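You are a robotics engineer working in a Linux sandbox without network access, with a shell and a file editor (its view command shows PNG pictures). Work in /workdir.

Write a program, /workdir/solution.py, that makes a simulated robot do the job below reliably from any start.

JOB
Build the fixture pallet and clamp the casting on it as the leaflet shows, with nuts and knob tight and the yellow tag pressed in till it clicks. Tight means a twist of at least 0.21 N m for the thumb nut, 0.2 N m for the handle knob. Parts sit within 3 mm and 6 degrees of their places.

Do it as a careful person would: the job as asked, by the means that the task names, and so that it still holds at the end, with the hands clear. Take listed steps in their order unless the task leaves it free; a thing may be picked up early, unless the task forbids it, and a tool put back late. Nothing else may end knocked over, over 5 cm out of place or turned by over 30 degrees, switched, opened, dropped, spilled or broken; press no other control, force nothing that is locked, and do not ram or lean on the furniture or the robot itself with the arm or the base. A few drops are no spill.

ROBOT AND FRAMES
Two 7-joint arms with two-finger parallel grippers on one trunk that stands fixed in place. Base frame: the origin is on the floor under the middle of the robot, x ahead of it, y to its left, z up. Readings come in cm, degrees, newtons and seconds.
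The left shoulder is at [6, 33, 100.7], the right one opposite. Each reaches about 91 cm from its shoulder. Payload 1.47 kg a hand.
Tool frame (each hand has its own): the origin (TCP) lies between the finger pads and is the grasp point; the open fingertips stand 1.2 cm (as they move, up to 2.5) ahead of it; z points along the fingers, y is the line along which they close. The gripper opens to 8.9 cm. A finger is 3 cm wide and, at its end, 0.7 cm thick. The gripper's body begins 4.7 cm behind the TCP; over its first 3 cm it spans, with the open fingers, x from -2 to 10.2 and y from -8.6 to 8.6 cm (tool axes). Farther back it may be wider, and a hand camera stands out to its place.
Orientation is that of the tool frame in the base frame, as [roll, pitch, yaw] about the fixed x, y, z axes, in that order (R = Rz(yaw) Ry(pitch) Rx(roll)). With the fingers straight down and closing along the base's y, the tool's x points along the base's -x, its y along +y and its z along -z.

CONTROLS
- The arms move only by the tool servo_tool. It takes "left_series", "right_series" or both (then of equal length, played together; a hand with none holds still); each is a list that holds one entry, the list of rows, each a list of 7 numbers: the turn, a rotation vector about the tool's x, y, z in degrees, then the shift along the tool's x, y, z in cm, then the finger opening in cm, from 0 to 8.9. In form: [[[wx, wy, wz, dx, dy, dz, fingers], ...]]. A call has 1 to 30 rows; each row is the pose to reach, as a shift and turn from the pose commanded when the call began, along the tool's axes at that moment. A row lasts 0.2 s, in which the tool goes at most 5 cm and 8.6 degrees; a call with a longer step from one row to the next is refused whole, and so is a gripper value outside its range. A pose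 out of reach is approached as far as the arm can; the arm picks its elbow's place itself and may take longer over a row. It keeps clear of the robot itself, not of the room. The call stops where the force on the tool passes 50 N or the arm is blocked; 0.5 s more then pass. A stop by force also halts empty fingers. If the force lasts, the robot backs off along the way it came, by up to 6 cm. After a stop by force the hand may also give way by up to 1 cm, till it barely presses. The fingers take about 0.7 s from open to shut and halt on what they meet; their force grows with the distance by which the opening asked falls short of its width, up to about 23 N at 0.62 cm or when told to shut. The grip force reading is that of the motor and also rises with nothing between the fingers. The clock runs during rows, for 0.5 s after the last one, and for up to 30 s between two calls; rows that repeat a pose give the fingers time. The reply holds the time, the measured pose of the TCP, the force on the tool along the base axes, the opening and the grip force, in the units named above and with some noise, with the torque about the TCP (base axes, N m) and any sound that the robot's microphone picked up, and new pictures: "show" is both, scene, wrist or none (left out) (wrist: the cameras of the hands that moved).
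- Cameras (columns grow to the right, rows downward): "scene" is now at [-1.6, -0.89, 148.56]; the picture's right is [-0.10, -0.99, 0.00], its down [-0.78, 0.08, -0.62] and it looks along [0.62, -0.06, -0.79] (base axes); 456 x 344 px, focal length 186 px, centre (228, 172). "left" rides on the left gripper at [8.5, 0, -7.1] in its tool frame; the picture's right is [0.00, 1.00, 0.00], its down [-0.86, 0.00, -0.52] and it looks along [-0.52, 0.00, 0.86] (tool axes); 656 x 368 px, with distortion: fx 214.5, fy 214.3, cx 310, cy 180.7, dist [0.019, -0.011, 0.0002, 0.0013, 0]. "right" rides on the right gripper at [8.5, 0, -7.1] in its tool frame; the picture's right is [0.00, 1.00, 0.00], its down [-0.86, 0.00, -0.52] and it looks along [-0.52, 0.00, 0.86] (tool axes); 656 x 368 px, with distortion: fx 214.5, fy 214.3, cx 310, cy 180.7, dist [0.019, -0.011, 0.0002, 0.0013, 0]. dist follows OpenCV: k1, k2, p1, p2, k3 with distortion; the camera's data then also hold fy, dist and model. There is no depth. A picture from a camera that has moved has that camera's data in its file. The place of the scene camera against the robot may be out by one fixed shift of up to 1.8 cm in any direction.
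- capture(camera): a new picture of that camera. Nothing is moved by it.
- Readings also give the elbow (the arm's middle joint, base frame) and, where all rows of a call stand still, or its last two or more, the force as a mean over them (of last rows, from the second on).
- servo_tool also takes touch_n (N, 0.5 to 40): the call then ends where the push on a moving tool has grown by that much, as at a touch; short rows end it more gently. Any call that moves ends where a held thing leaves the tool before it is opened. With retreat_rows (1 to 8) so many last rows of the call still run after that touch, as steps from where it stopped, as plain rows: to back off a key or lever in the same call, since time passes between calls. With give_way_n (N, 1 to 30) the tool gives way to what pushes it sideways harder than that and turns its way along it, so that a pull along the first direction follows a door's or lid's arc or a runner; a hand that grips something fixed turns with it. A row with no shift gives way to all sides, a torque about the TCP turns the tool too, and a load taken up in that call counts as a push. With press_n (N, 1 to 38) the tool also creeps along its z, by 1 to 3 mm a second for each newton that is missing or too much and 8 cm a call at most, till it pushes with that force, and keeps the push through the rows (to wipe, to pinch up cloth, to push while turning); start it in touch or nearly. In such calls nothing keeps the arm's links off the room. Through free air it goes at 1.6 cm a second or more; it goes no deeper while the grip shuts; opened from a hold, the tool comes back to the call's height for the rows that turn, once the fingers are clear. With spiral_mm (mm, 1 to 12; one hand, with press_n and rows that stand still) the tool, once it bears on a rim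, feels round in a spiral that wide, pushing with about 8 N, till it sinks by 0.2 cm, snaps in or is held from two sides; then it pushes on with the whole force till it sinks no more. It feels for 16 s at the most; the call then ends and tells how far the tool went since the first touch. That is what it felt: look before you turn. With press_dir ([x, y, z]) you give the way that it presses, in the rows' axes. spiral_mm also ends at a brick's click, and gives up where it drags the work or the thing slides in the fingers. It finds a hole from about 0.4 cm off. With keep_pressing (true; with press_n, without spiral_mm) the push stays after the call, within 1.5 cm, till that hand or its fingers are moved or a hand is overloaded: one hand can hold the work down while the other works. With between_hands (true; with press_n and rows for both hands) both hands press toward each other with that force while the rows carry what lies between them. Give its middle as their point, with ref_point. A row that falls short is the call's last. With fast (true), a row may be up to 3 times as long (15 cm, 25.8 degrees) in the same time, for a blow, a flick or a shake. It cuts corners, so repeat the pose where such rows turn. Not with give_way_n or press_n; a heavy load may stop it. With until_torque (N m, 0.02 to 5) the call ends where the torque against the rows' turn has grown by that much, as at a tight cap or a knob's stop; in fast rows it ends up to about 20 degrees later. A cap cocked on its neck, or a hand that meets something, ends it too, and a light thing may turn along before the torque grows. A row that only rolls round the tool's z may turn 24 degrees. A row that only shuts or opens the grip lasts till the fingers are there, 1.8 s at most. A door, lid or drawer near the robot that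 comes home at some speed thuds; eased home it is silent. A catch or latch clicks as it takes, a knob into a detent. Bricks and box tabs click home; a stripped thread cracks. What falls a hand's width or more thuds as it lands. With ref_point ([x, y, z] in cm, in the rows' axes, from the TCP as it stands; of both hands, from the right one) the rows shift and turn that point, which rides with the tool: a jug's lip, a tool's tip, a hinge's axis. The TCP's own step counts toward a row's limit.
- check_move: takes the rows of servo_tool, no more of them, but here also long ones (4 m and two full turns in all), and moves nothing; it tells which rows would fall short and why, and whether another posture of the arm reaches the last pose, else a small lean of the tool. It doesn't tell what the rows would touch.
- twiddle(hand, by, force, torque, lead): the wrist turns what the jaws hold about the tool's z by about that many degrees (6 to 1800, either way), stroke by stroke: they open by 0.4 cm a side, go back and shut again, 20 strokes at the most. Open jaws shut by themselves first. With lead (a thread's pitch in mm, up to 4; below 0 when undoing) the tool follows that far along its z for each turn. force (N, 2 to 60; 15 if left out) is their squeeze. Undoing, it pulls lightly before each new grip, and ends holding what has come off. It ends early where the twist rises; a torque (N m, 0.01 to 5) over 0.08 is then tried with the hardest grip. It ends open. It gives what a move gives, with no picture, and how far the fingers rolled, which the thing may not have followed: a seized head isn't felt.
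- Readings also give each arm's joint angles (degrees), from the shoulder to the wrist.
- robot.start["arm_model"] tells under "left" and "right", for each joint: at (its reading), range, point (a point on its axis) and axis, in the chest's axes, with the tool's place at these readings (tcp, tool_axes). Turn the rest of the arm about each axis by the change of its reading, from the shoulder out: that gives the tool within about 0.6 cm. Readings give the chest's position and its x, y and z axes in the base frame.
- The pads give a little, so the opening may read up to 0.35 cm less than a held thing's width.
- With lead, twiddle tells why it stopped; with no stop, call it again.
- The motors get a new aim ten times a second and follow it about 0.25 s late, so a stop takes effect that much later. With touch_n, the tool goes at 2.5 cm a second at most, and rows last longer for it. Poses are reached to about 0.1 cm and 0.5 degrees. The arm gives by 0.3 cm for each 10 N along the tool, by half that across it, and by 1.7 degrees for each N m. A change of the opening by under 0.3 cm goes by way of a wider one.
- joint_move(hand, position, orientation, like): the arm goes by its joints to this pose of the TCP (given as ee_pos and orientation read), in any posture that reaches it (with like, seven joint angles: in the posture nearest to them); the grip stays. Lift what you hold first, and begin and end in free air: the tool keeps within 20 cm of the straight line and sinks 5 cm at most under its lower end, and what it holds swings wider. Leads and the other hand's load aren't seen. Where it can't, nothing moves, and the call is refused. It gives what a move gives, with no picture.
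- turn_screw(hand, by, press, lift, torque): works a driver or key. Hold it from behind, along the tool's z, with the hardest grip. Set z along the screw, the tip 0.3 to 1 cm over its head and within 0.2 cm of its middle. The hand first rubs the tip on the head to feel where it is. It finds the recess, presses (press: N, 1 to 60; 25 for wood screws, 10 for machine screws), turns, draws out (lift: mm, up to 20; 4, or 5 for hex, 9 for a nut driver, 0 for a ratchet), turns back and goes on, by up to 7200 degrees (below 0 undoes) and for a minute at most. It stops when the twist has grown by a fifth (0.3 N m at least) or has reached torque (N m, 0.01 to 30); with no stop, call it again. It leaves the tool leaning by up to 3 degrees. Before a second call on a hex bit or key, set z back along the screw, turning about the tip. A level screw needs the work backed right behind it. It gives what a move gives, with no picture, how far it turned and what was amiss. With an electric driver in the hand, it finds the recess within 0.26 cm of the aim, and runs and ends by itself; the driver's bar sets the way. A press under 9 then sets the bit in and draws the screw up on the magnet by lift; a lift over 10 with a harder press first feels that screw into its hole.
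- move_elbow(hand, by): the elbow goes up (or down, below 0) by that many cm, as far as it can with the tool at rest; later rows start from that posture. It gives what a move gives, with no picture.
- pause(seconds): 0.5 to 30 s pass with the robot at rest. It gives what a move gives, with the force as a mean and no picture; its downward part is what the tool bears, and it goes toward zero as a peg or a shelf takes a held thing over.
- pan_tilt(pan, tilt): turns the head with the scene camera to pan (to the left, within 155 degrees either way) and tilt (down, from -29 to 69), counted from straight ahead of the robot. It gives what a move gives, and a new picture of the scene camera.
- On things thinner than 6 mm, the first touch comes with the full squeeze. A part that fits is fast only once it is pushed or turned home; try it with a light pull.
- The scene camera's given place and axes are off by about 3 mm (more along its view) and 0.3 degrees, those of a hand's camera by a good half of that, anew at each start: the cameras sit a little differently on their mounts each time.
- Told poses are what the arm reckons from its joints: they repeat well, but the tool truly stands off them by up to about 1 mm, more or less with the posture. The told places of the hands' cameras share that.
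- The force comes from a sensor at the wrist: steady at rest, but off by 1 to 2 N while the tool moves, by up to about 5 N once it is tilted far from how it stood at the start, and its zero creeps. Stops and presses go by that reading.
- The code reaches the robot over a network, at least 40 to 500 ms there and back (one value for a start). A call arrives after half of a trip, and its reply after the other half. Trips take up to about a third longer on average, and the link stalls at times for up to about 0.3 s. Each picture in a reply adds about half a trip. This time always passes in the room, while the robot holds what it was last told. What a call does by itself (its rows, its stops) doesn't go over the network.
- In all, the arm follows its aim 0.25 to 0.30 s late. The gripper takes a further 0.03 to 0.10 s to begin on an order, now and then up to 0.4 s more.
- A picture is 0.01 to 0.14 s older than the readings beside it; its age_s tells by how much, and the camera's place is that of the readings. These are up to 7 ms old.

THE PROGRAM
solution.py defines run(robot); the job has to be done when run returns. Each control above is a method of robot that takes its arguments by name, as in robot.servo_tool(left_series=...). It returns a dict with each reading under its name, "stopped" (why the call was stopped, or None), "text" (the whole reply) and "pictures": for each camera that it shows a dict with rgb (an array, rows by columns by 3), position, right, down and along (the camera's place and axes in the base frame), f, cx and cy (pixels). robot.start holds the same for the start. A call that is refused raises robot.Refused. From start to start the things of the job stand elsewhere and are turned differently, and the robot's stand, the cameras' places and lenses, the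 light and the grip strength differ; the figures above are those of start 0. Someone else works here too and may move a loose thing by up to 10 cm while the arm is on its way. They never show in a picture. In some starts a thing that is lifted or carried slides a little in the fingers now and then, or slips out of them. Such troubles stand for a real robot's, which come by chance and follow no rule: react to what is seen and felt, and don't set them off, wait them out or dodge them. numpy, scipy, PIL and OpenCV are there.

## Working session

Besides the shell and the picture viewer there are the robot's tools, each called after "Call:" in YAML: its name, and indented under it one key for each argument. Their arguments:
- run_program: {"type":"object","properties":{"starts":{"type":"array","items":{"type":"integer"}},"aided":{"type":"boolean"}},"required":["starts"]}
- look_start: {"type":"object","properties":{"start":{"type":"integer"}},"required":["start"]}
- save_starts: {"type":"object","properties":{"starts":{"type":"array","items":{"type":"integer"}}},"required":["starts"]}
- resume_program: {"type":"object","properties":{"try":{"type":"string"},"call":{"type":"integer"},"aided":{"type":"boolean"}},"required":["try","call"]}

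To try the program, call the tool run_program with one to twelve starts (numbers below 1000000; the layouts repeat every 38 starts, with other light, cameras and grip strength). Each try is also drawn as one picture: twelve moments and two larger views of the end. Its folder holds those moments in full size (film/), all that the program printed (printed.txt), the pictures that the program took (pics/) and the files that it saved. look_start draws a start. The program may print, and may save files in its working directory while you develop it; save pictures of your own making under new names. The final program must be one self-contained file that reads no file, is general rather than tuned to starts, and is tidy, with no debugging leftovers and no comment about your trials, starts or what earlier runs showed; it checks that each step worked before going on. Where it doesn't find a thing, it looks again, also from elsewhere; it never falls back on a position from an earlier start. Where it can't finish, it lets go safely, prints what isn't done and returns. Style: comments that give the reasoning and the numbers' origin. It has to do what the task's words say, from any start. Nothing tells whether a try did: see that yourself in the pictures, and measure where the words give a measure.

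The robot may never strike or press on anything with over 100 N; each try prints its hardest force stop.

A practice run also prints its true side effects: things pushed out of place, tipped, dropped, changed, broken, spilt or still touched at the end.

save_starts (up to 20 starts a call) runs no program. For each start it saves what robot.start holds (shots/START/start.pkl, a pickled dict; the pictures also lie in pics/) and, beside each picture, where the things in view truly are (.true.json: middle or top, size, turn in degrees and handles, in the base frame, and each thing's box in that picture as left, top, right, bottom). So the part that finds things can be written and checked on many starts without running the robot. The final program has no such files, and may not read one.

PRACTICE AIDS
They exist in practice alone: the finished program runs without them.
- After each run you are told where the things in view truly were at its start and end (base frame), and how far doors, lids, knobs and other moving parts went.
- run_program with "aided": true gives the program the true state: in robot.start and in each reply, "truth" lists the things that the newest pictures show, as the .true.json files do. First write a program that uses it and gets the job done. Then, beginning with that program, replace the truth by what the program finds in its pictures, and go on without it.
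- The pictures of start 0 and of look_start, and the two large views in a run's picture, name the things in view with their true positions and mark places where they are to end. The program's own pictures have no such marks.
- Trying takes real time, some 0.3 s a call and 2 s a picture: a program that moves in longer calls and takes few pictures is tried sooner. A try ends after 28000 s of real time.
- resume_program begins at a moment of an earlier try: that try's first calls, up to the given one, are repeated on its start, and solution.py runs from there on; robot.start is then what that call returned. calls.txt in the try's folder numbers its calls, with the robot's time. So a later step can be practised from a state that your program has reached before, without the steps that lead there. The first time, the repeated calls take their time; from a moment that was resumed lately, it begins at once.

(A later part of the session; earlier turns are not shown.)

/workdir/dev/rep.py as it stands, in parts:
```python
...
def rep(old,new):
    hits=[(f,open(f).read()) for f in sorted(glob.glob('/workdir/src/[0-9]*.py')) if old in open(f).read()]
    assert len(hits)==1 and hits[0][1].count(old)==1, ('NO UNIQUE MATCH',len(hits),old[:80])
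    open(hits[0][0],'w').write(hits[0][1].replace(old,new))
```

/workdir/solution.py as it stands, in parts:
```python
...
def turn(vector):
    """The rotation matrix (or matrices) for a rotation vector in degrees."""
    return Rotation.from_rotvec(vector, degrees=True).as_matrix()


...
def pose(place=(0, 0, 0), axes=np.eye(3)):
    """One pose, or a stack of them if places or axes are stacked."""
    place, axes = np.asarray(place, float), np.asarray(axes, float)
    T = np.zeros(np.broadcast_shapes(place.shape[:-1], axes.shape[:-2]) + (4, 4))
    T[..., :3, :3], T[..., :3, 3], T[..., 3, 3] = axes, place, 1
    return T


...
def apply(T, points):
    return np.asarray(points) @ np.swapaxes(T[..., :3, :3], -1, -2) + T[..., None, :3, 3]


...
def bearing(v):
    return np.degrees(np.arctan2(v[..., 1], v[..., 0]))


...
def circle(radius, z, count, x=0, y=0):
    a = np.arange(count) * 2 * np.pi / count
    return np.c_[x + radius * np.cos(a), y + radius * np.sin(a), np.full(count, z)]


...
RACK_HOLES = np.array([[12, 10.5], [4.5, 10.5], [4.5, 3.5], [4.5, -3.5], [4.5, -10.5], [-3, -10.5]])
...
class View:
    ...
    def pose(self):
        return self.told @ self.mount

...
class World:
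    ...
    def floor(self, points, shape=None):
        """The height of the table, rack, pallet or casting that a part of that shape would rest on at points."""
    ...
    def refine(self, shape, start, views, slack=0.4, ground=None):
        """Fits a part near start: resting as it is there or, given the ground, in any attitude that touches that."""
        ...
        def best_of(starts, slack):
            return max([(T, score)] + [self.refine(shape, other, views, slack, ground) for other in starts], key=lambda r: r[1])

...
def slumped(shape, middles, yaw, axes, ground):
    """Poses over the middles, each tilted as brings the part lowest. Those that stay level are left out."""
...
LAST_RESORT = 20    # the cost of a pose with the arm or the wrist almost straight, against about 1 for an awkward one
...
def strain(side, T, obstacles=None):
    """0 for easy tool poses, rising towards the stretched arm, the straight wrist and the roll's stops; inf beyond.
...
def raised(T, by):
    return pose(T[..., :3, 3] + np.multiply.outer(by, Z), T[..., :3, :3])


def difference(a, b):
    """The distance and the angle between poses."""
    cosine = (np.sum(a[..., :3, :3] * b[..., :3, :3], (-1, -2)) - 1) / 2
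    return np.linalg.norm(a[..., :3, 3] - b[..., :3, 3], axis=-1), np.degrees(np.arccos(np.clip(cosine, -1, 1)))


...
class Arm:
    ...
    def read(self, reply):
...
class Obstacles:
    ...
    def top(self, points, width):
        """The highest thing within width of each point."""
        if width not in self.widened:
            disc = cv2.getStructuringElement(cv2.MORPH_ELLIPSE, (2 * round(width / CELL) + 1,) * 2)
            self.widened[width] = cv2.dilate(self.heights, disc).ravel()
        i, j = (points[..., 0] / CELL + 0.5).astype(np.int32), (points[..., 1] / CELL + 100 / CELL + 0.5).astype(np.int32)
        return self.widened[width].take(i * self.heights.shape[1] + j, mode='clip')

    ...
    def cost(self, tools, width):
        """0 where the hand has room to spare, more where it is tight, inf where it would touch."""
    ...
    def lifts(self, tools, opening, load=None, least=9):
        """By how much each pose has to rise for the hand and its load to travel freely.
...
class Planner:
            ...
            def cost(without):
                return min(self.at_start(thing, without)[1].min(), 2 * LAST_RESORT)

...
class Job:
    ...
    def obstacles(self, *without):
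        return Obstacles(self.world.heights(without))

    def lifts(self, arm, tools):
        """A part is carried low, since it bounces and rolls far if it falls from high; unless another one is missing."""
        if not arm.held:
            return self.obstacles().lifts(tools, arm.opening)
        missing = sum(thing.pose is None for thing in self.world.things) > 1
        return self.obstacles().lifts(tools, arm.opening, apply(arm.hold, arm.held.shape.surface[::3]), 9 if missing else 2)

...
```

```bash
cd /workdir; ls; wc -l src/* solution.py; cat dev/build.py; cat dev/rep.py
```

```text
dev
pics
runs
shots
solution.py
src
start0
   119 src/1_base.py
   128 src/2_shapes.py
   264 src/3_vision.py
    84 src/4_world.py
   495 src/5_find.py
   236 src/6_arm.py
   329 src/7_plan.py
   720 src/8_job.py
  2303 solution.py
  4678 total
"""build.py final | build.py [steps=0,1,2] [mishaps=3] [state=runs/x/state05.pkl] [extra=file.py]"""
import sys, glob, base64, zlib, pickle
src=''.join(open(f).read() for f in sorted(glob.glob('/workdir/src/[0-9]*.py')))
if sys.argv[1:]==['final']:
    src=''.join(l for l in src.splitlines(True) if not l.rstrip().endswith('# dev'))
else:
    c=dict(a.split('=') for a in sys.argv[1:]); C={}
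    if 'steps' in c:
        C['steps']=[i for p in c['steps'].split(',') for i in range(int(p.split('-')[0]),int(p.split('-')[-1])+1)]
    for k in ('mishaps','limit'):
        if k in c: C[k]=int(c[k])
    if 'drops' in c: C['drops']=[i for p in c['drops'].split(',') for i in range(int(p.split('-')[0]),int(p.split('-')[-1])+1)]
    if 'state' in c:
        b=open(c['state'],'rb').read(); C['state']=base64.b64encode(zlib.compress(b)).decode(); print('resume at call',pickle.loads(b)['n'])
    src+=f'\nCONFIG = {C!r}\n'+open('/workdir/dev/footer.py').read()
    if 'extra' in c: src+=open(c['extra']).read()
compile(src,'s','exec'); open('/workdir/solution.py','w').write(src); print(len(src.splitlines()),'lines')
import glob
def rep(old,new):
    hits=[(f,open(f).read()) for f in sorted(glob.glob('/workdir/src/[0-9]*.py')) if old in open(f).read()]
    assert len(hits)==1 and hits[0][1].count(old)==1, ('NO UNIQUE MATCH',len(hits),old[:80])
    open(hits[0][0],'w').write(hits[0][1].replace(old,new))
```

```bash
cd /workdir; grep -n -B2 -A3 "ground.top(inner, 0)\|gap += \|start\[:3, :3\],$\|best_of(pose(np.vstack\|slumped(" src/5_find*; grep -n -B2 -A3 "if missing else\|^SURVEY\|+ np.minimum" src/8_job*
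```

```text
135-        """
136-        inner = apply(poses, shape.surface * (0.9, 0.9, 1))     # a hair's overlap with an edge bears nothing
137:        gap = (apply(poses, shape.surface)[..., 2] - (ground.top(inner, 0)
138-                                                      if ground else self.floor(inner, shape))).min(-1)
139-        if self.rack is not None:
140-            local = apply(inverse(self.rack), poses[:, :3, 3])[:, None, :2]
141-            upright = poses[:, 2, 2] > 0.97
142-            if shape in (POST, TAG, DATUM):
143:                gap += (shape.solids[0][1] - shape.low) * (upright
144-                                                           & (np.linalg.norm(local - RACK_HOLES, axis=2).min(1) < 0.6))
145-            if shape is WASHER:     # the pins have a collar 0.8 high
146-                gap -= 0.8 * (np.linalg.norm(local - RACK_PINS, axis=2).min(1) < 0.6)
--
269-        if ground:
270-            return fit(shape, start, views, (slack, slack, slack, swing, swing, 0 if shape.round else swing),
271:                       start[:3, :3],
272-                       rounds=9, cost=lambda poses: self.unsteady(shape, poses, ground))
273-        still = shape.round and abs(start[2, 2]) > 0.99
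274-        for _ in range(2):      # once more if it turns out to stand on something else
--
291-            T, score = best_of(lookalikes(shape, T), 0.4)
292-        if 0.25 < score < SURE[shape] + 0.1:
293:            T, score = best_of(pose(np.vstack([np.zeros(3),
294-                                               circle(0.6, 0, 4) @ turn(Z * bearing(T[:3, 0] + T[:3, 2])).T])) @ T, 0.25)
295-        return T, score
296-
--
372-            # Where every turn has to be tried, only the likelier places can be afforded.
373-            middles = middles[promising(shape, middles, views, 2000 if len(yaws) > 1 else None)]
374:            poses = np.concatenate([slumped(shape, middles, yaw, axes, ground)
375-                                    if ground else pose(middles, turn(Z * yaw) @ axes)
376-                                    for yaw in yaws])
377-            poses = poses[self.possible(shape, poses, others)] if len(poses) else poses
--
452-
453-
454:def slumped(shape, middles, yaw, axes, ground):
455-    """Poses over the middles, each tilted as brings the part lowest. Those that stay level are left out."""
456-    tilted = turn(Z * yaw) @ turn(np.vstack([np.zeros(3)] + [circle(a, 0, 8) for a in (8, 16, 25, 35)])) @ axes
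457-    under = shape.surface[(shape.surface @ axes.T)[:, 2] < -0.25]
27-# The survey: each camera's x and y from the pallet's middle, and the tool's lean and roll. The pictures overlap all
28-# over the table and show the pallet from three sides for the calibration.
29:SURVEY = {'left': [(-5, 46, 0, 0), (5, 44, 25, 0), (-5, 26, 0, 0), (6, 14, 20, 0), (-4, 2, 0, -80), (-4, 8, 0, 70),
30-                   (-10, 34, 0, 50), (-14, 42, 0, -20), (5, 34, 25, 0)],
31-          'right': [(-5, -50, 0, 0), (6, -50, 25, 0), (6, -33, 25, 0), (-5, -32, 0, 0),
32-                    (-16, -42, 0, -50), (-5, -24, 0, 50),
--
54-        missing = sum(thing.pose is None for thing in self.world.things) > 1
55-        return self.obstacles().lifts(tools, arm.opening, apply(arm.hold, arm.held.shape.surface[::3]), 9
56:                                      if missing else 2)
57-
58-    def above(self, arm, tool):
59-        """The pose over tool from which the hand, with what it holds, can travel freely."""
--
678-        cost = strain(arm.side, tools, obstacles) + strain(arm.side, raised(tools, 12)) \
679-            + np.dot((1 / 30, 1 / 180), difference(tools, arm.at)) \
680:                + np.minimum(obstacles.cost(tools, arm.width), LAST_RESORT)
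681-        self.set_down(Plan(0, thing, arm.side, now, 0, goals[cost.argmin()], False))
682-
683-    def insist(self, step):
```

```bash
cd /workdir; sed -n 128,150p src/5_find.py; echo ----; sed -n 262,297p src/5_find.py; echo ----; sed -n 366,380p src/5_find.py; echo ---; sed -n 20,58p src/8_job.py; echo ---; sed -n 668,683p src/8_job.py; awk 'length>120' src/*.py | wc -l; grep -c "# dev" src/*.py
```

```text
            height = np.where(inside, casting.place[2] - 1.2, height)
        return height

    def gap(self, shape, poses, ground=None):
        """How far the part hangs over what is under it (below 0: sinks in). Stems and washers may be in the rack.

        ground is a height map, for a part that may also lean on others.
        """
        inner = apply(poses, shape.surface * (0.9, 0.9, 1))     # a hair's overlap with an edge bears nothing
        gap = (apply(poses, shape.surface)[..., 2] - (ground.top(inner, 0)
                                                      if ground else self.floor(inner, shape))).min(-1)
        if self.rack is not None:
            local = apply(inverse(self.rack), poses[:, :3, 3])[:, None, :2]
            upright = poses[:, 2, 2] > 0.97
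            if shape in (POST, TAG, DATUM):
                gap += (shape.solids[0][1] - shape.low) * (upright
                                                           & (np.linalg.norm(local - RACK_HOLES, axis=2).min(1) < 0.6))
            if shape is WASHER:     # the pins have a collar 0.8 high
                gap -= 0.8 * (np.linalg.norm(local - RACK_PINS, axis=2).min(1) < 0.6)
        return gap

    def settled(self, shape, poses, ground=None):
        return pose(poses[:, :3, 3] - np.outer(self.gap(shape, poses, ground), Z), poses[:, :3, :3])
----

    def refine(self, shape, start, views, slack=0.4, ground=None):
        """Fits a part near start: resting as it is there or, given the ground, in any attitude that touches that."""
        views = nearest([view for view in views if not self.screened(start[:3, 3], view.eye)], start[:3, 3])
        if not views:
            return start, -1.0
        swing = np.degrees(slack / shape.radius) * 1.2
        if ground:
            return fit(shape, start, views, (slack, slack, slack, swing, swing, 0 if shape.round else swing),
                       start[:3, :3],
                       rounds=9, cost=lambda poses: self.unsteady(shape, poses, ground))
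        still = shape.round and abs(start[2, 2]) > 0.99
        for _ in range(2):      # once more if it turns out to stand on something else
            T, score = fit(shape, start, views, (slack, slack, 0, 0, 0, 0 if still else swing))
            start = self.settled(shape, T[None])[0]
            if abs(start[2, 3] - T[2, 3]) < 0.1:
                return T, score
        return T, score - 0.1

    def work_out(self, shape, start, views, ground, has_ends):
        """Like refine, from more starts if there is some hope: a part is easily seen the wrong way round, and an edge
        taken for its shadow's or for the next one of the part.
        """
        def best_of(starts, slack):
            return max([(T, score)] + [self.refine(shape, other, views, slack, ground)
                                       for other in starts], key=lambda r: r[1])

        T, score = self.refine(shape, start, views, ground=ground)
        if (has_ends or shape in (NUT, TAG, KNOB)) and score > (0.05 if shape.colour in BRIGHT else 0.2):
            T, score = best_of(lookalikes(shape, T), 0.4)
        if 0.25 < score < SURE[shape] + 0.1:
            T, score = best_of(pose(np.vstack([np.zeros(3),
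                                               circle(0.6, 0, 4) @ turn(Z * bearing(T[:3, 0] + T[:3, 2])).T])) @ T, 0.25)
        return T, score

    def sure(self, thing):
----
        for axes, period in rests or RESTS[shape]:
            middles = places - Z * (shape.surface @ axes.T)[:, 2].min()
            if self.rack is not None and axes is UPRIGHT and shape in (WASHER, SLEEVE, POST, TAG, DATUM):
                fixtures = self.on_rack(RACK_PINS if shape in (WASHER, SLEEVE) else RACK_HOLES)
                middles = np.vstack([middles, self.settled(shape, pose(fixtures))[:, :3, 3]])
            yaws = np.arange(0, period, min(20, 50 / shape.radius)) if period and shape is not CASTING else [0]
            # Where every turn has to be tried, only the likelier places can be afforded.
            middles = middles[promising(shape, middles, views, 2000 if len(yaws) > 1 else None)]
            poses = np.concatenate([slumped(shape, middles, yaw, axes, ground)
                                    if ground else pose(middles, turn(Z * yaw) @ axes)
                                    for yaw in yaws])
            poses = poses[self.possible(shape, poses, others)] if len(poses) else poses
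            if not len(poses):
                continue
            poses = poses[np.argsort(-merit(shape, poses, views, 3, 4))[:1500]]
---
         + [Step(BLOCK, HANDLE_STUD, TONGUE, 90), Step(KNOB, HANDLE_STUD, TONGUE + 2.2)]
         + [Step(SLEEVE, stud, 0) for stud in CLAMP_STUDS]
         + [Step(CASTING, CENTRE_STUD, 5.5, 90)]
         + [Step(FINGER, stud, 8.9, bearing(-stud), -1.1) for stud in CLAMP_STUDS]
         + [Step(WASHER, stud, 9.9) for stud in CLAMP_STUDS]
         + [Step(NUT, stud, 10.4) for stud in CLAMP_STUDS])

# The survey: each camera's x and y from the pallet's middle, and the tool's lean and roll. The pictures overlap all
# over the table and show the pallet from three sides for the calibration.
SURVEY = {'left': [(-5, 46, 0, 0), (5, 44, 25, 0), (-5, 26, 0, 0), (6, 14, 20, 0), (-4, 2, 0, -80), (-4, 8, 0, 70),
                   (-10, 34, 0, 50), (-14, 42, 0, -20), (5, 34, 25, 0)],
          'right': [(-5, -50, 0, 0), (6, -50, 25, 0), (6, -33, 25, 0), (-5, -32, 0, 0),
                    (-16, -42, 0, -50), (-5, -24, 0, 50),
                    (7, -14, 25, 0), (-6, -6, 0, -70), (-6, 0, 0, 80)]}
SIGHT = np.array([-0.515, 0, 0.857])    # where a hand's camera looks, in the tool frame
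PITCH = 0.11                            # of the threads, measured by how far a nut sinks in a turn
TIGHT, TWIST = 0.21, 0.3                # N m: what is asked, and what is aimed at


class Job:
    def __init__(self, robot):
        self.robot, self.world, self.sounds = robot, None, []
        self.arms = {side: Arm(robot, side, self.sounds) for side in SIDES}
        self.at_seat = None     # the part that has been brought to the present step's seat

    # ---------------------------------------------------------------- getting about

    def obstacles(self, *without):
        return Obstacles(self.world.heights(without))

    def lifts(self, arm, tools):
        """A part is carried low, since it bounces and rolls far if it falls from high; unless another one is missing."""
        if not arm.held:
            return self.obstacles().lifts(tools, arm.opening)
        missing = sum(thing.pose is None for thing in self.world.things) > 1
        return self.obstacles().lifts(tools, arm.opening, apply(arm.hold, arm.held.shape.surface[::3]), 9
                                      if missing else 2)

    def above(self, arm, tool):
---
            arm.grip(OPEN)
        return doubtful

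    def put_aside(self, arm):
        """Sets the held part down in the attitude that it has, on the handiest free spot."""
        thing, now = arm.held, arm.at @ arm.hold
        spots = np.reshape(Planner(self.world, self.arms, thing.shape).spots(thing, 20)[0], (-1, 1, 3))
        goals = pose(spots, turn(np.outer(np.arange(0, 360, 30), Z)) @ now[:3, :3]).reshape(-1, 4, 4)
        goals = self.world.settled(thing.shape, goals)
        tools, obstacles = goals @ inverse(arm.hold), self.obstacles()
        cost = strain(arm.side, tools, obstacles) + strain(arm.side, raised(tools, 12)) \
            + np.dot((1 / 30, 1 / 180), difference(tools, arm.at)) \
                + np.minimum(obstacles.cost(tools, arm.width), LAST_RESORT)
        self.set_down(Plan(0, thing, arm.side, now, 0, goals[cost.argmin()], False))

    def insist(self, step):
29
src/1_base.py:0
src/2_shapes.py:0
src/3_vision.py:0
src/4_world.py:0
src/5_find.py:0
src/6_arm.py:1
src/7_plan.py:0
src/8_job.py:30
```

```bash
cd /workdir; cp -r src /tmp/src_before2; cat > /tmp/e.py <<'EOF'
from rep import rep
rep("""        gap = (apply(poses, shape.surface)[..., 2] - (ground.top(inner, 0)
                                                      if ground else self.floor(inner, shape))).min(-1)
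""","""        under = ground.top(inner, 0) if ground else self.floor(inner, shape)
        gap = (apply(poses, shape.surface)[..., 2] - under).min(-1)
""")
rep("""                gap += (shape.solids[0][1] - shape.low) * (upright
                                                           & (np.linalg.norm(local - RACK_HOLES, axis=2).min(1) < 0.6))
""","""                in_hole = upright & (np.linalg.norm(local - RACK_HOLES, axis=2).min(1) < 0.6)
                gap += (shape.solids[0][1] - shape.low) * in_hole
""")
rep("""                       start[:3, :3],
                       rounds=9, cost=""","""                       start[:3, :3], rounds=9, cost=""")
rep("""            return max([(T, score)] + [self.refine(shape, other, views, slack, ground)
                                       for other in starts], key=lambda r: r[1])
""","""            fits = [self.refine(shape, other, views, slack, ground) for other in starts]
            return max([(T, score)] + fits, key=lambda r: r[1])
""")
rep("""            T, score = best_of(pose(np.vstack([np.zeros(3),
                                               circle(0.6, 0, 4) @ turn(Z * bearing(T[:3, 0] + T[:3, 2])).T])) @ T, 0.25)
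""","""            shifts = np.vstack([np.zeros(3), circle(0.6, 0, 4) @ turn(Z * bearing(T[:3, 0] + T[:3, 2])).T])
            T, score = best_of(pose(shifts) @ T, 0.25)
""")
rep("""            poses = np.concatenate([slumped(shape, middles, yaw, axes, ground)
                                    if ground else pose(middles, turn(Z * yaw) @ axes)
                                    for yaw in yaws])
""","""            poses = np.concatenate([slumped(shape, middles, yaw, axes, ground) if ground
                                    else pose(middles, turn(Z * yaw) @ axes) for yaw in yaws])
""")
rep("""(-5, -32, 0, 0),
                    (-16, -42, 0, -50), (-5, -24, 0, 50),
                    (7, -14, 25, 0), (-6, -6, 0, -70), (-6, 0, 0, 80)]}""","""(-5, -32, 0, 0), (-16, -42, 0, -50),
                    (-5, -24, 0, 50), (7, -14, 25, 0), (-6, -6, 0, -70), (-6, 0, 0, 80)]}""")
rep("""        return self.obstacles().lifts(tools, arm.opening, apply(arm.hold, arm.held.shape.surface[::3]), 9
                                      if missing else 2)
""","""        load = apply(arm.hold, arm.held.shape.surface[::3])
        return self.obstacles().lifts(tools, arm.opening, load, 9 if missing else 2)
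""")
rep("""        cost = strain(arm.side, tools, obstacles) + strain(arm.side, raised(tools, 12)) \\
            + np.dot((1 / 30, 1 / 180), difference(tools, arm.at)) \\
                + np.minimum(obstacles.cost(tools, arm.width), LAST_RESORT)
""","""        cost = (strain(arm.side, tools, obstacles) + strain(arm.side, raised(tools, 12))
                + np.dot((1 / 30, 1 / 180), difference(tools, arm.at))
                + np.minimum(obstacles.cost(tools, arm.width), LAST_RESORT))
""")
EOF
cd dev; PYTHONPATH=. python /tmp/e.py; cd ..; python dev/build.py final; python -m pyflakes solution.py 2>&1 | head; grep -n "note(\|CONFIG\|open(\|pickle\|truth\|imwrite\|# dev" solution.py | head -20; awk 'length>122' solution.py | wc -l; cp solution.py /tmp/final_v1.py; md5sum solution.py
```

```text
2341 lines
python3.13: No module named pyflakes
0
83bc23bef95483b75e11a82c0649e955  solution.py
```

```bash
cd /workdir; grep -n -B2 -A2 "# dev" src/6_arm.py src/8_job.py | cut -c1-190 | head -190
```

```text
src/6_arm.py-217-                                                    orientation=[180, 0, 0], like=RELAXED))
src/6_arm.py-218-                    self.aim = self.at
src/6_arm.py:219:                    note('unwound', self.side, self.joints)  # dev
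src/6_arm.py-220-
src/6_arm.py-221-    def swivel(self, middle, degrees, sink=0.0, **options):
--
src/8_job.py-141-        self.world.identify(self.world.things, views)
src/8_job.py-142-        self.world.remember(views)
src/8_job.py:143:        note('survey', pallet[:3, 3], bearing(pallet[:3, 0]), errors, sightings, self.world)  # dev
src/8_job.py-144-
src/8_job.py-145-    def survey_again(self):
--
src/8_job.py-151-        self.world.identify([thing for thing in self.world.loose() if thing is not self.at_seat and not thing.perched],
src/8_job.py-152-                            views)
src/8_job.py:153:        note('survey again', self.world)  # dev
src/8_job.py-154-
src/8_job.py-155-    def look_at(self, place, seen=(), distance=17):
--
src/8_job.py-181-        self.world.identify([thing], views, place, 16)
src/8_job.py-182-        for _ in range(2):      # one picture doesn't tell which way up it lies
src/8_job.py:183:            note('seek', thing)  # dev
src/8_job.py-184-            seen = thing.merit > 0.7 * SURE[thing.shape]
src/8_job.py-185-            views.append(self.look_at(thing.place if seen else place, views, 19 if seen else 27))
src/8_job.py-186-            self.world.identify([thing], views, place, 16)
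src/8_job.py:187:            note('sought', thing)  # dev
src/8_job.py:188:            [snap(f'sought {thing.merit:.2f}', thing.shape, thing.pose, v) for v in views[-2:] if thing.pose is not None]  # dev
src/8_job.py-189-            if seen and thing.merit > 0.75 * SURE[thing.shape]:
src/8_job.py-190-                return
--
src/8_job.py-197-        world.hide([view], world.others(thing))
src/8_job.py-198-        T, score = world.refine(shape, thing.pose, [view], 0.25)
src/8_job.py:199:        snap(f'look {score:.2f} was {thing.merit:.2f} {T[:3, 3] - place}', shape, T, view)  # dev
src/8_job.py-200-        stayed = np.linalg.norm(T[:3, 3] - place) < 0.7 and score > max(0.5 * thing.merit, 0.2)
src/8_job.py-201-        if stayed and (thing.checked or T[2, 2] > 0.999 and world.sure(Thing(shape, T, score + 0.08))):
--
src/8_job.py-204-            views, before = [view, self.look_at(place, [view])], thing.checked
src/8_job.py-205-            world.identify([thing], views, place, 3)
src/8_job.py:206:            note('second look', thing)  # dev
src/8_job.py:207:            [snap(f'second {thing.merit:.2f}', shape, thing.pose, v) for v in views if thing.pose is not None]  # dev
src/8_job.py-208-            if thing.merit > 0.55 * SURE[shape]:
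src/8_job.py-209-                thing.checked = 1 + before * (np.linalg.norm(thing.place - place) < 0.7)
--
src/8_job.py-223-                    world.refine(thing.shape, thing.pose, [view], 0.2)[1] < 0.3 * thing.merit:
src/8_job.py-224-                found = world.search(thing.shape, [view], world.others(thing), thing.place, 12, count=1)
src/8_job.py:225:                note('notice', thing, found[:1])  # dev
src/8_job.py-226-                if found and found[0].merit > 0.9 * SURE[thing.shape]:
src/8_job.py-227-                    thing.pose, thing.merit, thing.leaning, thing.checked = found[0].pose, found[0].merit, False, 0
--
src/8_job.py-241-                        for T in poses[np.argsort(-merit(shape, poses, [view], 1.5, held=True))[:3]]), key=lambda r: r[1])
src/8_job.py-242-        pixels = np.hypot(*np.subtract(view.project(shape.surface, T), view.project(shape.surface, start))[:2]).max()
src/8_job.py:243:        snap(f'hold {to_beat - 0.2:.2f} other {score:.2f} {(T - start)[:3, 3] @ axes} {turn_of(T[:3, :3] @ start[:3, :3].T) @ axes[:, 1]:.0f} px {pixels:.0f}', shape, start,
src/8_job.py-244-        if score > to_beat and pixels > 3:
src/8_job.py:245:            note('slide')  # dev
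src/8_job.py-246-            arm.hold = inverse(arm.at) @ T
src/8_job.py-247-
--
src/8_job.py-253-            shifts.append(view.eye + ray * (bush[2] - view.eye[2]) / ray[2] - bush)
src/8_job.py-254-            weights.append(1 / (1 + np.linalg.norm((bush - seat[:3, 3])[:2]) / 3))
src/8_job.py:255:            note('  bush', k, shifts[-1], weights[-1])  # dev
src/8_job.py-256-        return np.average(shifts, 0, weights)
src/8_job.py-257-
--
src/8_job.py-266-                raise Mishap(f'no {planner.shape.name} is to be seen')
src/8_job.py-267-            plan = planner.best(things)
src/8_job.py:268:            note('plan', plan)  # dev
src/8_job.py-269-            if plan.cost > LAST_RESORT:
src/8_job.py-270-                unsure = [thing for thing in things if not (thing.checked or thing.perched or self.world.sure(thing))]
--
src/8_job.py-300-        planner = Planner(self.world, self.arms, thing.shape)
src/8_job.py-301-        possible = planner.best([thing]).cost < LAST_RESORT
src/8_job.py:302:        note('aside', thing, possible)  # dev
src/8_job.py-303-        if possible:
src/8_job.py-304-            self.set_down(self.fetch(planner, [thing]))
--
src/8_job.py-308-        """Takes one of the things as it lies and lets it come to rest in the open; tells whether there was a way to."""
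src/8_job.py-309-        plan = min(map(planner.any_grip, things), key=lambda plan: plan.cost)
src/8_job.py:310:        note('lay anew', plan.cost, plan.thing)  # dev
src/8_job.py-311-        if np.isfinite(plan.cost):
src/8_job.py-312-            arm = self.arms[plan.side]
--
src/8_job.py-329-        cost, thing, arm, tool, shift, force = min((way for thing in stuck for way in planner.nudges(thing)),
src/8_job.py-330-                                                   key=lambda way: way[0], default=[np.inf] * 6)
src/8_job.py:331:        note('nudge', cost, thing, shift)  # dev
src/8_job.py-332-        if not cost < to_beat - HOP:
src/8_job.py-333-            return False
--
src/8_job.py-369-        arm.grip(0)
src/8_job.py-370-        error = inverse(arm.at) @ grasp
src/8_job.py:371:        note('gripped', arm.gap, error[:3, 3], turn_of(error[:3, :3]))  # dev
src/8_job.py-372-        if not -0.4 < arm.gap + SLANT * (thing.shape is CASTING) - width < 0.3:
src/8_job.py-373-            self.world.blanks += [(thing.shape, thing.place)] * int(arm.gap < width - 1)
--
src/8_job.py-398-        for reach in (0.7, 0.2):
src/8_job.py-399-            T, score = fit(CASTING, arm.at @ arm.hold, [view], np.array([1, 1, 1, 6, 6, 0]) * reach, rounds=12)
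src/8_job.py:400:            snap(f'casting {score:.2f} {(T - arm.at @ arm.hold)[:3, 3]} {turn_of(T[:3, :3] @ (arm.at @ arm.hold)[:3, :3].T)}', CASTING, T, view)  # dev
src/8_job.py-401-            if score < 0.3:
src/8_job.py-402-                raise Mishap('the casting is not seen well in the hand')
--
src/8_job.py-437-        home = step.entry - 0.15 if step.screwed else 0.22
src/8_job.py-438-        left = arm.lower(height + step.drop, 5, height + step.entry)
src/8_job.py:439:        note(f'  insert left {left:.2f} of {step.entry:.2f}', (arm.at - seat @ inverse(arm.hold))[:2, 3], arm.force)  # dev
src/8_job.py-440-        self.still_held(arm)
src/8_job.py-441-        if left > home:
src/8_job.py-442-            guided = arm.feel_round()
src/8_job.py-443-            left = arm.lower(height + step.drop, 8)
src/8_job.py:444:            note(f'  spiral {guided} left {left:.2f}', (arm.at - seat @ inverse(arm.hold))[:2, 3], arm.force)  # dev
src/8_job.py-445-            self.still_held(arm)
src/8_job.py-446-            if not (guided or step.screwed or left + step.drop < step.entry - 0.35):
--
src/8_job.py-457-            if not self.snapped() and np.isfinite(cost):
src/8_job.py-458-                self.press(arm, tool, force)
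src/8_job.py:459:                note('  press', force, self.sounds, arm.at[2, 3] - tool[2, 3])  # dev
src/8_job.py-460-                self.let_go(arm)
src/8_job.py-461-        if not self.snapped():
--
src/8_job.py-477-            before = arm.at[2, 3]
src/8_job.py-478-            arm.line(raised(arm.aim, 0.3))
src/8_job.py:479:            note(f'  thread turned {turned:.0f} rise {arm.at[2, 3] - before:.2f}', arm.force)  # dev
src/8_job.py-480-            self.still_held(arm)
src/8_job.py-481-            if arm.at[2, 3] - before < 0.17:
--
src/8_job.py-516-            arm.swivel(middle, 3)
src/8_job.py-517-            twists.append(arm.twist(middle) - idle)
src/8_job.py:518:        note('  pull up', np.array(twists), arm.force, arm.reply[arm.side + '_grip_force'])  # dev
src/8_job.py-519-        return twists
src/8_job.py-520-
--
src/8_job.py-524-        arm, tool, degrees = self.screwing_grip(thing, pose((*middle[:2], seat[2, 3])))
src/8_job.py-525-        tool_height = tool[2, 3] - seat[2, 3]       # over the nut's middle
src/8_job.py:526:        note('screwing', arm.side, degrees, angle(tool[:3, 2], -Z))  # dev
src/8_job.py-527-        opening = arm.opening = width + 2 * CLEARANCE + 0.1
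src/8_job.py-528-        over = raised(tool, middle[2] - seat[2, 3] + 2)
--
src/8_job.py-540-                arm.line(raised(arm.aim, -0.15))
src/8_job.py-541-            turned, stopped = arm.swivel(middle, degrees, until_torque=0.12)
src/8_job.py:542:            note(f'  stroke {turned:.0f} {stopped}', arm.force, arm.torque)  # dev
src/8_job.py-543-            arm.grip(opening)
src/8_job.py-544-            arm.swivel(middle, -turned)
--
src/8_job.py-579-                           key=lambda result: result[1] - (0.15 if felt else 0.03) * (result[0][2, 3] > seat[2, 3] + 0.5))
src/8_job.py-580-            amiss = T[2, 3] > seat[2, 3] + 0.5 or abs(wrap(bearing(T[:3, 0]) - bearing(seat[:3, 0]), 180)) > 5
src/8_job.py:581:            snap(f'seated {score:.2f} {(T - seat)[:3, 3]} {difference(T, seat)[1]:.1f} felt {felt}', shape, T, views[-1], seat)  # dev
src/8_job.py-582-            if len(views) == 2 or felt and not amiss and score > 0.55 * SURE[shape]:
src/8_job.py-583-                break
--
src/8_job.py-691-            except Exception as mishap:     # whatever it was, the next try starts with free hands and a new look
src/8_job.py-692-                print(f'{step.shape.name}: {mishap}')
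src/8_job.py:693:                note('MISHAP', mishap)  # dev
src/8_job.py-694-        raise Mishap(f'the {step.shape.name} could not be fitted')
src/8_job.py-695-
--
src/8_job.py-706-def run(robot):
src/8_job.py-707-    job, left = Job(robot), list(STEPS)
src/8_job.py:708:    begin(job, left)  # dev
src/8_job.py-709-    try:
src/8_job.py-710-        job.survey()
src/8_job.py-711-        while left:
src/8_job.py:712:            checkpoint(job, left[0])  # dev
src/8_job.py-713-            job.insist(left[0])
src/8_job.py-714-            left.pop(0)
src/8_job.py-715-    except Exception as mishap:
src/8_job.py:716:        note('MISHAP', mishap)  # dev
src/8_job.py-717-        print(f'Stopped: {mishap}. Not done:', ', '.join(step.shape.name for step in left))
src/8_job.py-718-    if job.world:
```

```bash
cd /workdir; python - <<'EOF'
import symtable, builtins, importlib.util, ast
src=open('solution.py').read()
spec=importlib.util.spec_from_file_location('s','solution.py'); m=importlib.util.module_from_spec(spec); spec.loader.exec_module(m)
used=set()
def walk(t):
    for s in t.get_symbols():
        if s.is_global() and s.is_referenced():
            used.add(s.get_name())
            if not hasattr(m,s.get_name()) and not hasattr(builtins,s.get_name()): print('undefined',s.get_name(),t.get_name())
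    for c in t.get_children(): walk(c)
walk(symtable.symtable(src,'s','exec'))
print('unused globals',[n for n in vars(m) if not n.startswith('__') and n not in used])
tree=ast.parse(src)
attrs={n.attr for n in ast.walk(tree) if isinstance(n,ast.Attribute)}
print('unused methods',[f.name for c in tree.body if isinstance(c,ast.ClassDef) for f in c.body if isinstance(f,ast.FunctionDef) and f.name not in attrs and not f.name.startswith('__')])
for f in ast.walk(tree):
    if isinstance(f,ast.FunctionDef):
        st={n.id for n in ast.walk(f) if isinstance(n,ast.Name) and isinstance(n.ctx,ast.Store)}
        ld={n.id for n in ast.walk(f) if isinstance(n,ast.Name) and isinstance(n.ctx,ast.Load)}
        u=st-ld-{'_'}
        if u: print('unused local',f.name,u)
EOF
cat dev/footer.py | head -90; tail -22 solution.py; head -30 solution.py
```

```text
undefined r top
undefined z top
undefined x top
undefined y top
undefined shape top
undefined a top
undefined radius top
undefined bush top
undefined stud top
undefined self top
undefined points top
undefined width top
undefined disc top
undefined i top
undefined j top
unused globals ['run']
unused methods []


# ================================================================ development only
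import base64, os, pickle, time, traceback, zlib
np.set_printoptions(precision=2, suppress=True, linewidth=200)
DEV = dict(n=0, t=0.0, snaps=[], sheet=0, mishaps=0, job=None, real=time.time(), cpu=time.process_time())
SHAPES = {s.name: s for s in RESTS}
Thing.__repr__ = lambda t: f'<{t.shape.name} ' + ('?' if t.pose is None else f'{t.place} z{t.pose[:3, 2]} yaw {bearing(t.pose[:3, 0]):.0f} m{t.merit:.2f}' + ' lean' * t.leaning + ' placed' * t.placed) + '>'
World.__repr__ = lambda w: '\n    '.join([f'rack {None if w.rack is None else (w.rack[:3, 3], bearing(w.rack[:3, 0]))} leaflet {w.leaflet[:3, 3]}'] + [repr(t) for t in w.things])
Plan.__repr__ = lambda p: f'{p.thing} {p.side} cost {p.cost:.1f} ' + (f'final {p.final} lean {angle(p.grasp[:3, 2], -Z):.0f}->{angle((p.goal @ inverse(p.hold))[:3, 2], -Z):.0f} w {p.width} hold {p.hold[:3, 3]} goal {p.goal[:3, 3]}' if np.isfinite(p.cost) else '')


class Halt(BaseException):
    pass


class Spy:
    def __init__(self, robot):
        self.robot, self.start, self.Refused = robot, robot.start, robot.Refused

    def __getattr__(self, name):
        def call(**k):
            if time.time() - DEV['real'] > CONFIG.get('limit', 4200):
                raise Halt('real time limit')
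            short = {a: (f'{len(b[0])}rows last {np.round(b[0][-1], 2).tolist()}' if a.endswith('series') else b) for a, b in k.items() if b != 'none'}
            try:
                r = getattr(self.robot, name)(**k)
            except Exception as e:
                note('REFUSED', name, short, e)
                raise
            DEV['n'] += 1
            DEV['t'] = r.get('time_s', DEV['t'])
            sides = [s for s in SIDES if s + '_series' in k or k.get('hand') == s]
            text = ' | '.join(l for l in r['text'].splitlines() if not l.startswith(('left_', 'right_', 'time_s', 'chest', 'head')) and 'joints allow' not in l)
            DEV['truth'] = r.get('truth') or DEV.get('truth')
            for s in sides:
                arm = DEV['job'].arms[s]
                if arm.held and r.get('truth'):
                    at = pose(np.array(r[s + '_ee_pos']) - arm.error, Rotation.from_euler('xyz', r[s + '_orientation'], degrees=True).as_matrix())
                    text = true_of(arm.held.shape, at @ arm.hold, at[:3, :3]) + ' ' + text
            with open('calls.log', 'a') as f:
                f.write(f"{DEV['n']} t={DEV['t']} real={time.time() - DEV['real']:.0f} {name} {short} " + ' '.join(
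                    f"p={r[s + '_ee_pos']} o={r[s + '_orientation']} F={r[s + '_force']} T={r[s + '_torque']} gap={r[s + '_finger_gap']} j={r[s + '_joint angles']}" for s in sides) + f' {text}\n')
            return r
        return call


def true_of(shape, T, axes=np.eye(3)):
    mine = [t for t in DEV.get('truth') or [] if shape.name in t['name']]
    t = min(mine, key=lambda t: np.linalg.norm(t['centre'] - T[:3, 3]), default=None)
    if t is None or np.linalg.norm(t['centre'] - T[:3, 3]) > 6:
        return ''
    return f"TRUE{(t['centre'] - T[:3, 3]) @ axes} tilt {t['tilt']}/{angle(T[:3, 2], Z):.0f}" + ('' if shape.round else f" yaw {wrap(t['yaw'] - bearing(T[:3, 0]), 36 if shape is CASTING else 180):.0f}")


def note(*a):
    with open('notes.txt', 'a') as f:
        f.write(f"[{DEV['n']} {DEV['t']:.0f}s cpu{time.process_time() - DEV['cpu']:.0f}] " + ' '.join(f'{x:.2f}' if isinstance(x, float) else str(x) for x in a) + '\n')
    if a[0] == 'MISHAP':
        if not isinstance(a[1], Mishap):
            note('CRASH', traceback.format_exc())
        DEV['mishaps'] += 1
        if DEV['mishaps'] >= CONFIG.get('mishaps', 99):
            raise Halt('too many mishaps')


def snap(text, shape, T, view, prior=None, size=200):
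    k = DEV['sheet'] * 40 + len(DEV['snaps'])
    note(f'  snap{k}', shape.name, text, true_of(shape, T))
    pickle.dump(dict(k=k, text=text, shape=shape.name, T=T, prior=prior, told=view.told, mount=view.mount, free=cv2.imencode('.png', view.open)[1], call=DEV['n']), open('snaps.pkl', 'ab'))
    u, v, d = view.project(T[None, :3, 3])
    half = (shape.radius * 1.3 + .8) * view.K[0, 0] / d[0]
    s = size / 2 / half
    A = np.array([[s, 0, size / 2 - s * u[0]], [0, s, size / 2 - s * v[0]]])
    im = (255 * (cv2.warpAffine(view.rgb[:, :, ::-1], A, (size, size), flags=cv2.INTER_CUBIC) / 255.) ** .8).astype(np.uint8)
    TT, E = shape.facing(T[None], view.eye)
    E = shape.outlines[E]
    u, v, _ = view.project(E[..., :3], TT)
    for a, b, w in zip(u[0], v[0], np.abs(E[..., 3:]).sum(-1)[0]):
        if w:
            cv2.circle(im, (int((a * s + A[0, 2]) * 16), int((b * s + A[1, 2]) * 16)), 12, (255, 0, 255), -1, cv2.LINE_AA, 4)
    for c, w in (((0, 0, 0), 3), ((0, 255, 255), 1)):
        cv2.putText(im, f"{k} c{DEV['n']} {' '.join(text.split()[:2])}", (2, 12), 0, .42, c, w)
    DEV['snaps'].append(im)
    ims = DEV['snaps'] + [0 * im] * (-len(DEV['snaps']) % 8)
    cv2.imwrite(f"snaps{DEV['sheet']}.jpg", np.vstack([np.hstack(ims[i:i + 8]) for i in range(0, len(ims), 8)]), [cv2.IMWRITE_JPEG_QUALITY, 92])
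    if len(DEV['snaps']) == 40:
        DEV['snaps'], DEV['sheet'] = [], DEV['sheet'] + 1



    def leave(self):
        for _ in range(3):
                if any(arm.opening < OPEN for arm in self.arms.values()):
                    self.free_hands()
                for arm in self.arms.values():
                    self.fly(arm, PARKED[arm.side])
                return


def run(robot):
    job, left = Job(robot), list(STEPS)
    try:
        job.survey()
        while left:
            job.insist(left[0])
            left.pop(0)
    except Exception as mishap:
        print(f'Stopped: {mishap}. Not done:', ', '.join(step.shape.name for step in left))
    if job.world:
        job.leave()
"""Builds the fixture pallet and clamps the casting on it, in the leaflet's order.

Both hand cameras first survey the table, and models of the parts are fitted to the pictures' edges and colours.
For each step a planner then picks the hand and the grip, if need be with a stop to grip anew. The part is looked at
again from close by, picked up, lowered onto its seat by feel and checked there in a picture. Nuts and knob are turned
till the wrist's sensor reads their twist as tight. Whatever slips or has been moved is looked for and fetched again.

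Lengths are in cm, angles in degrees and forces in N. A pose is a 4 x 4 matrix in the base frame.
"""
import contextlib
import functools
import itertools
import re

import cv2
import numpy as np
from scipy.optimize import least_squares
from scipy.spatial.transform import Rotation, Slerp

# ---------------------------------------------------------------- geometry

X, Y, Z = np.eye(3)
TABLE = 74.0                        # height of the table top
CAMERA = np.array([8.5, 0, -7.1])   # a hand's camera in its tool frame
RANDOM = np.random.default_rng(0)


def unit(v):
    return v / (np.linalg.norm(v, axis=-1, keepdims=True) + 1e-9)
```

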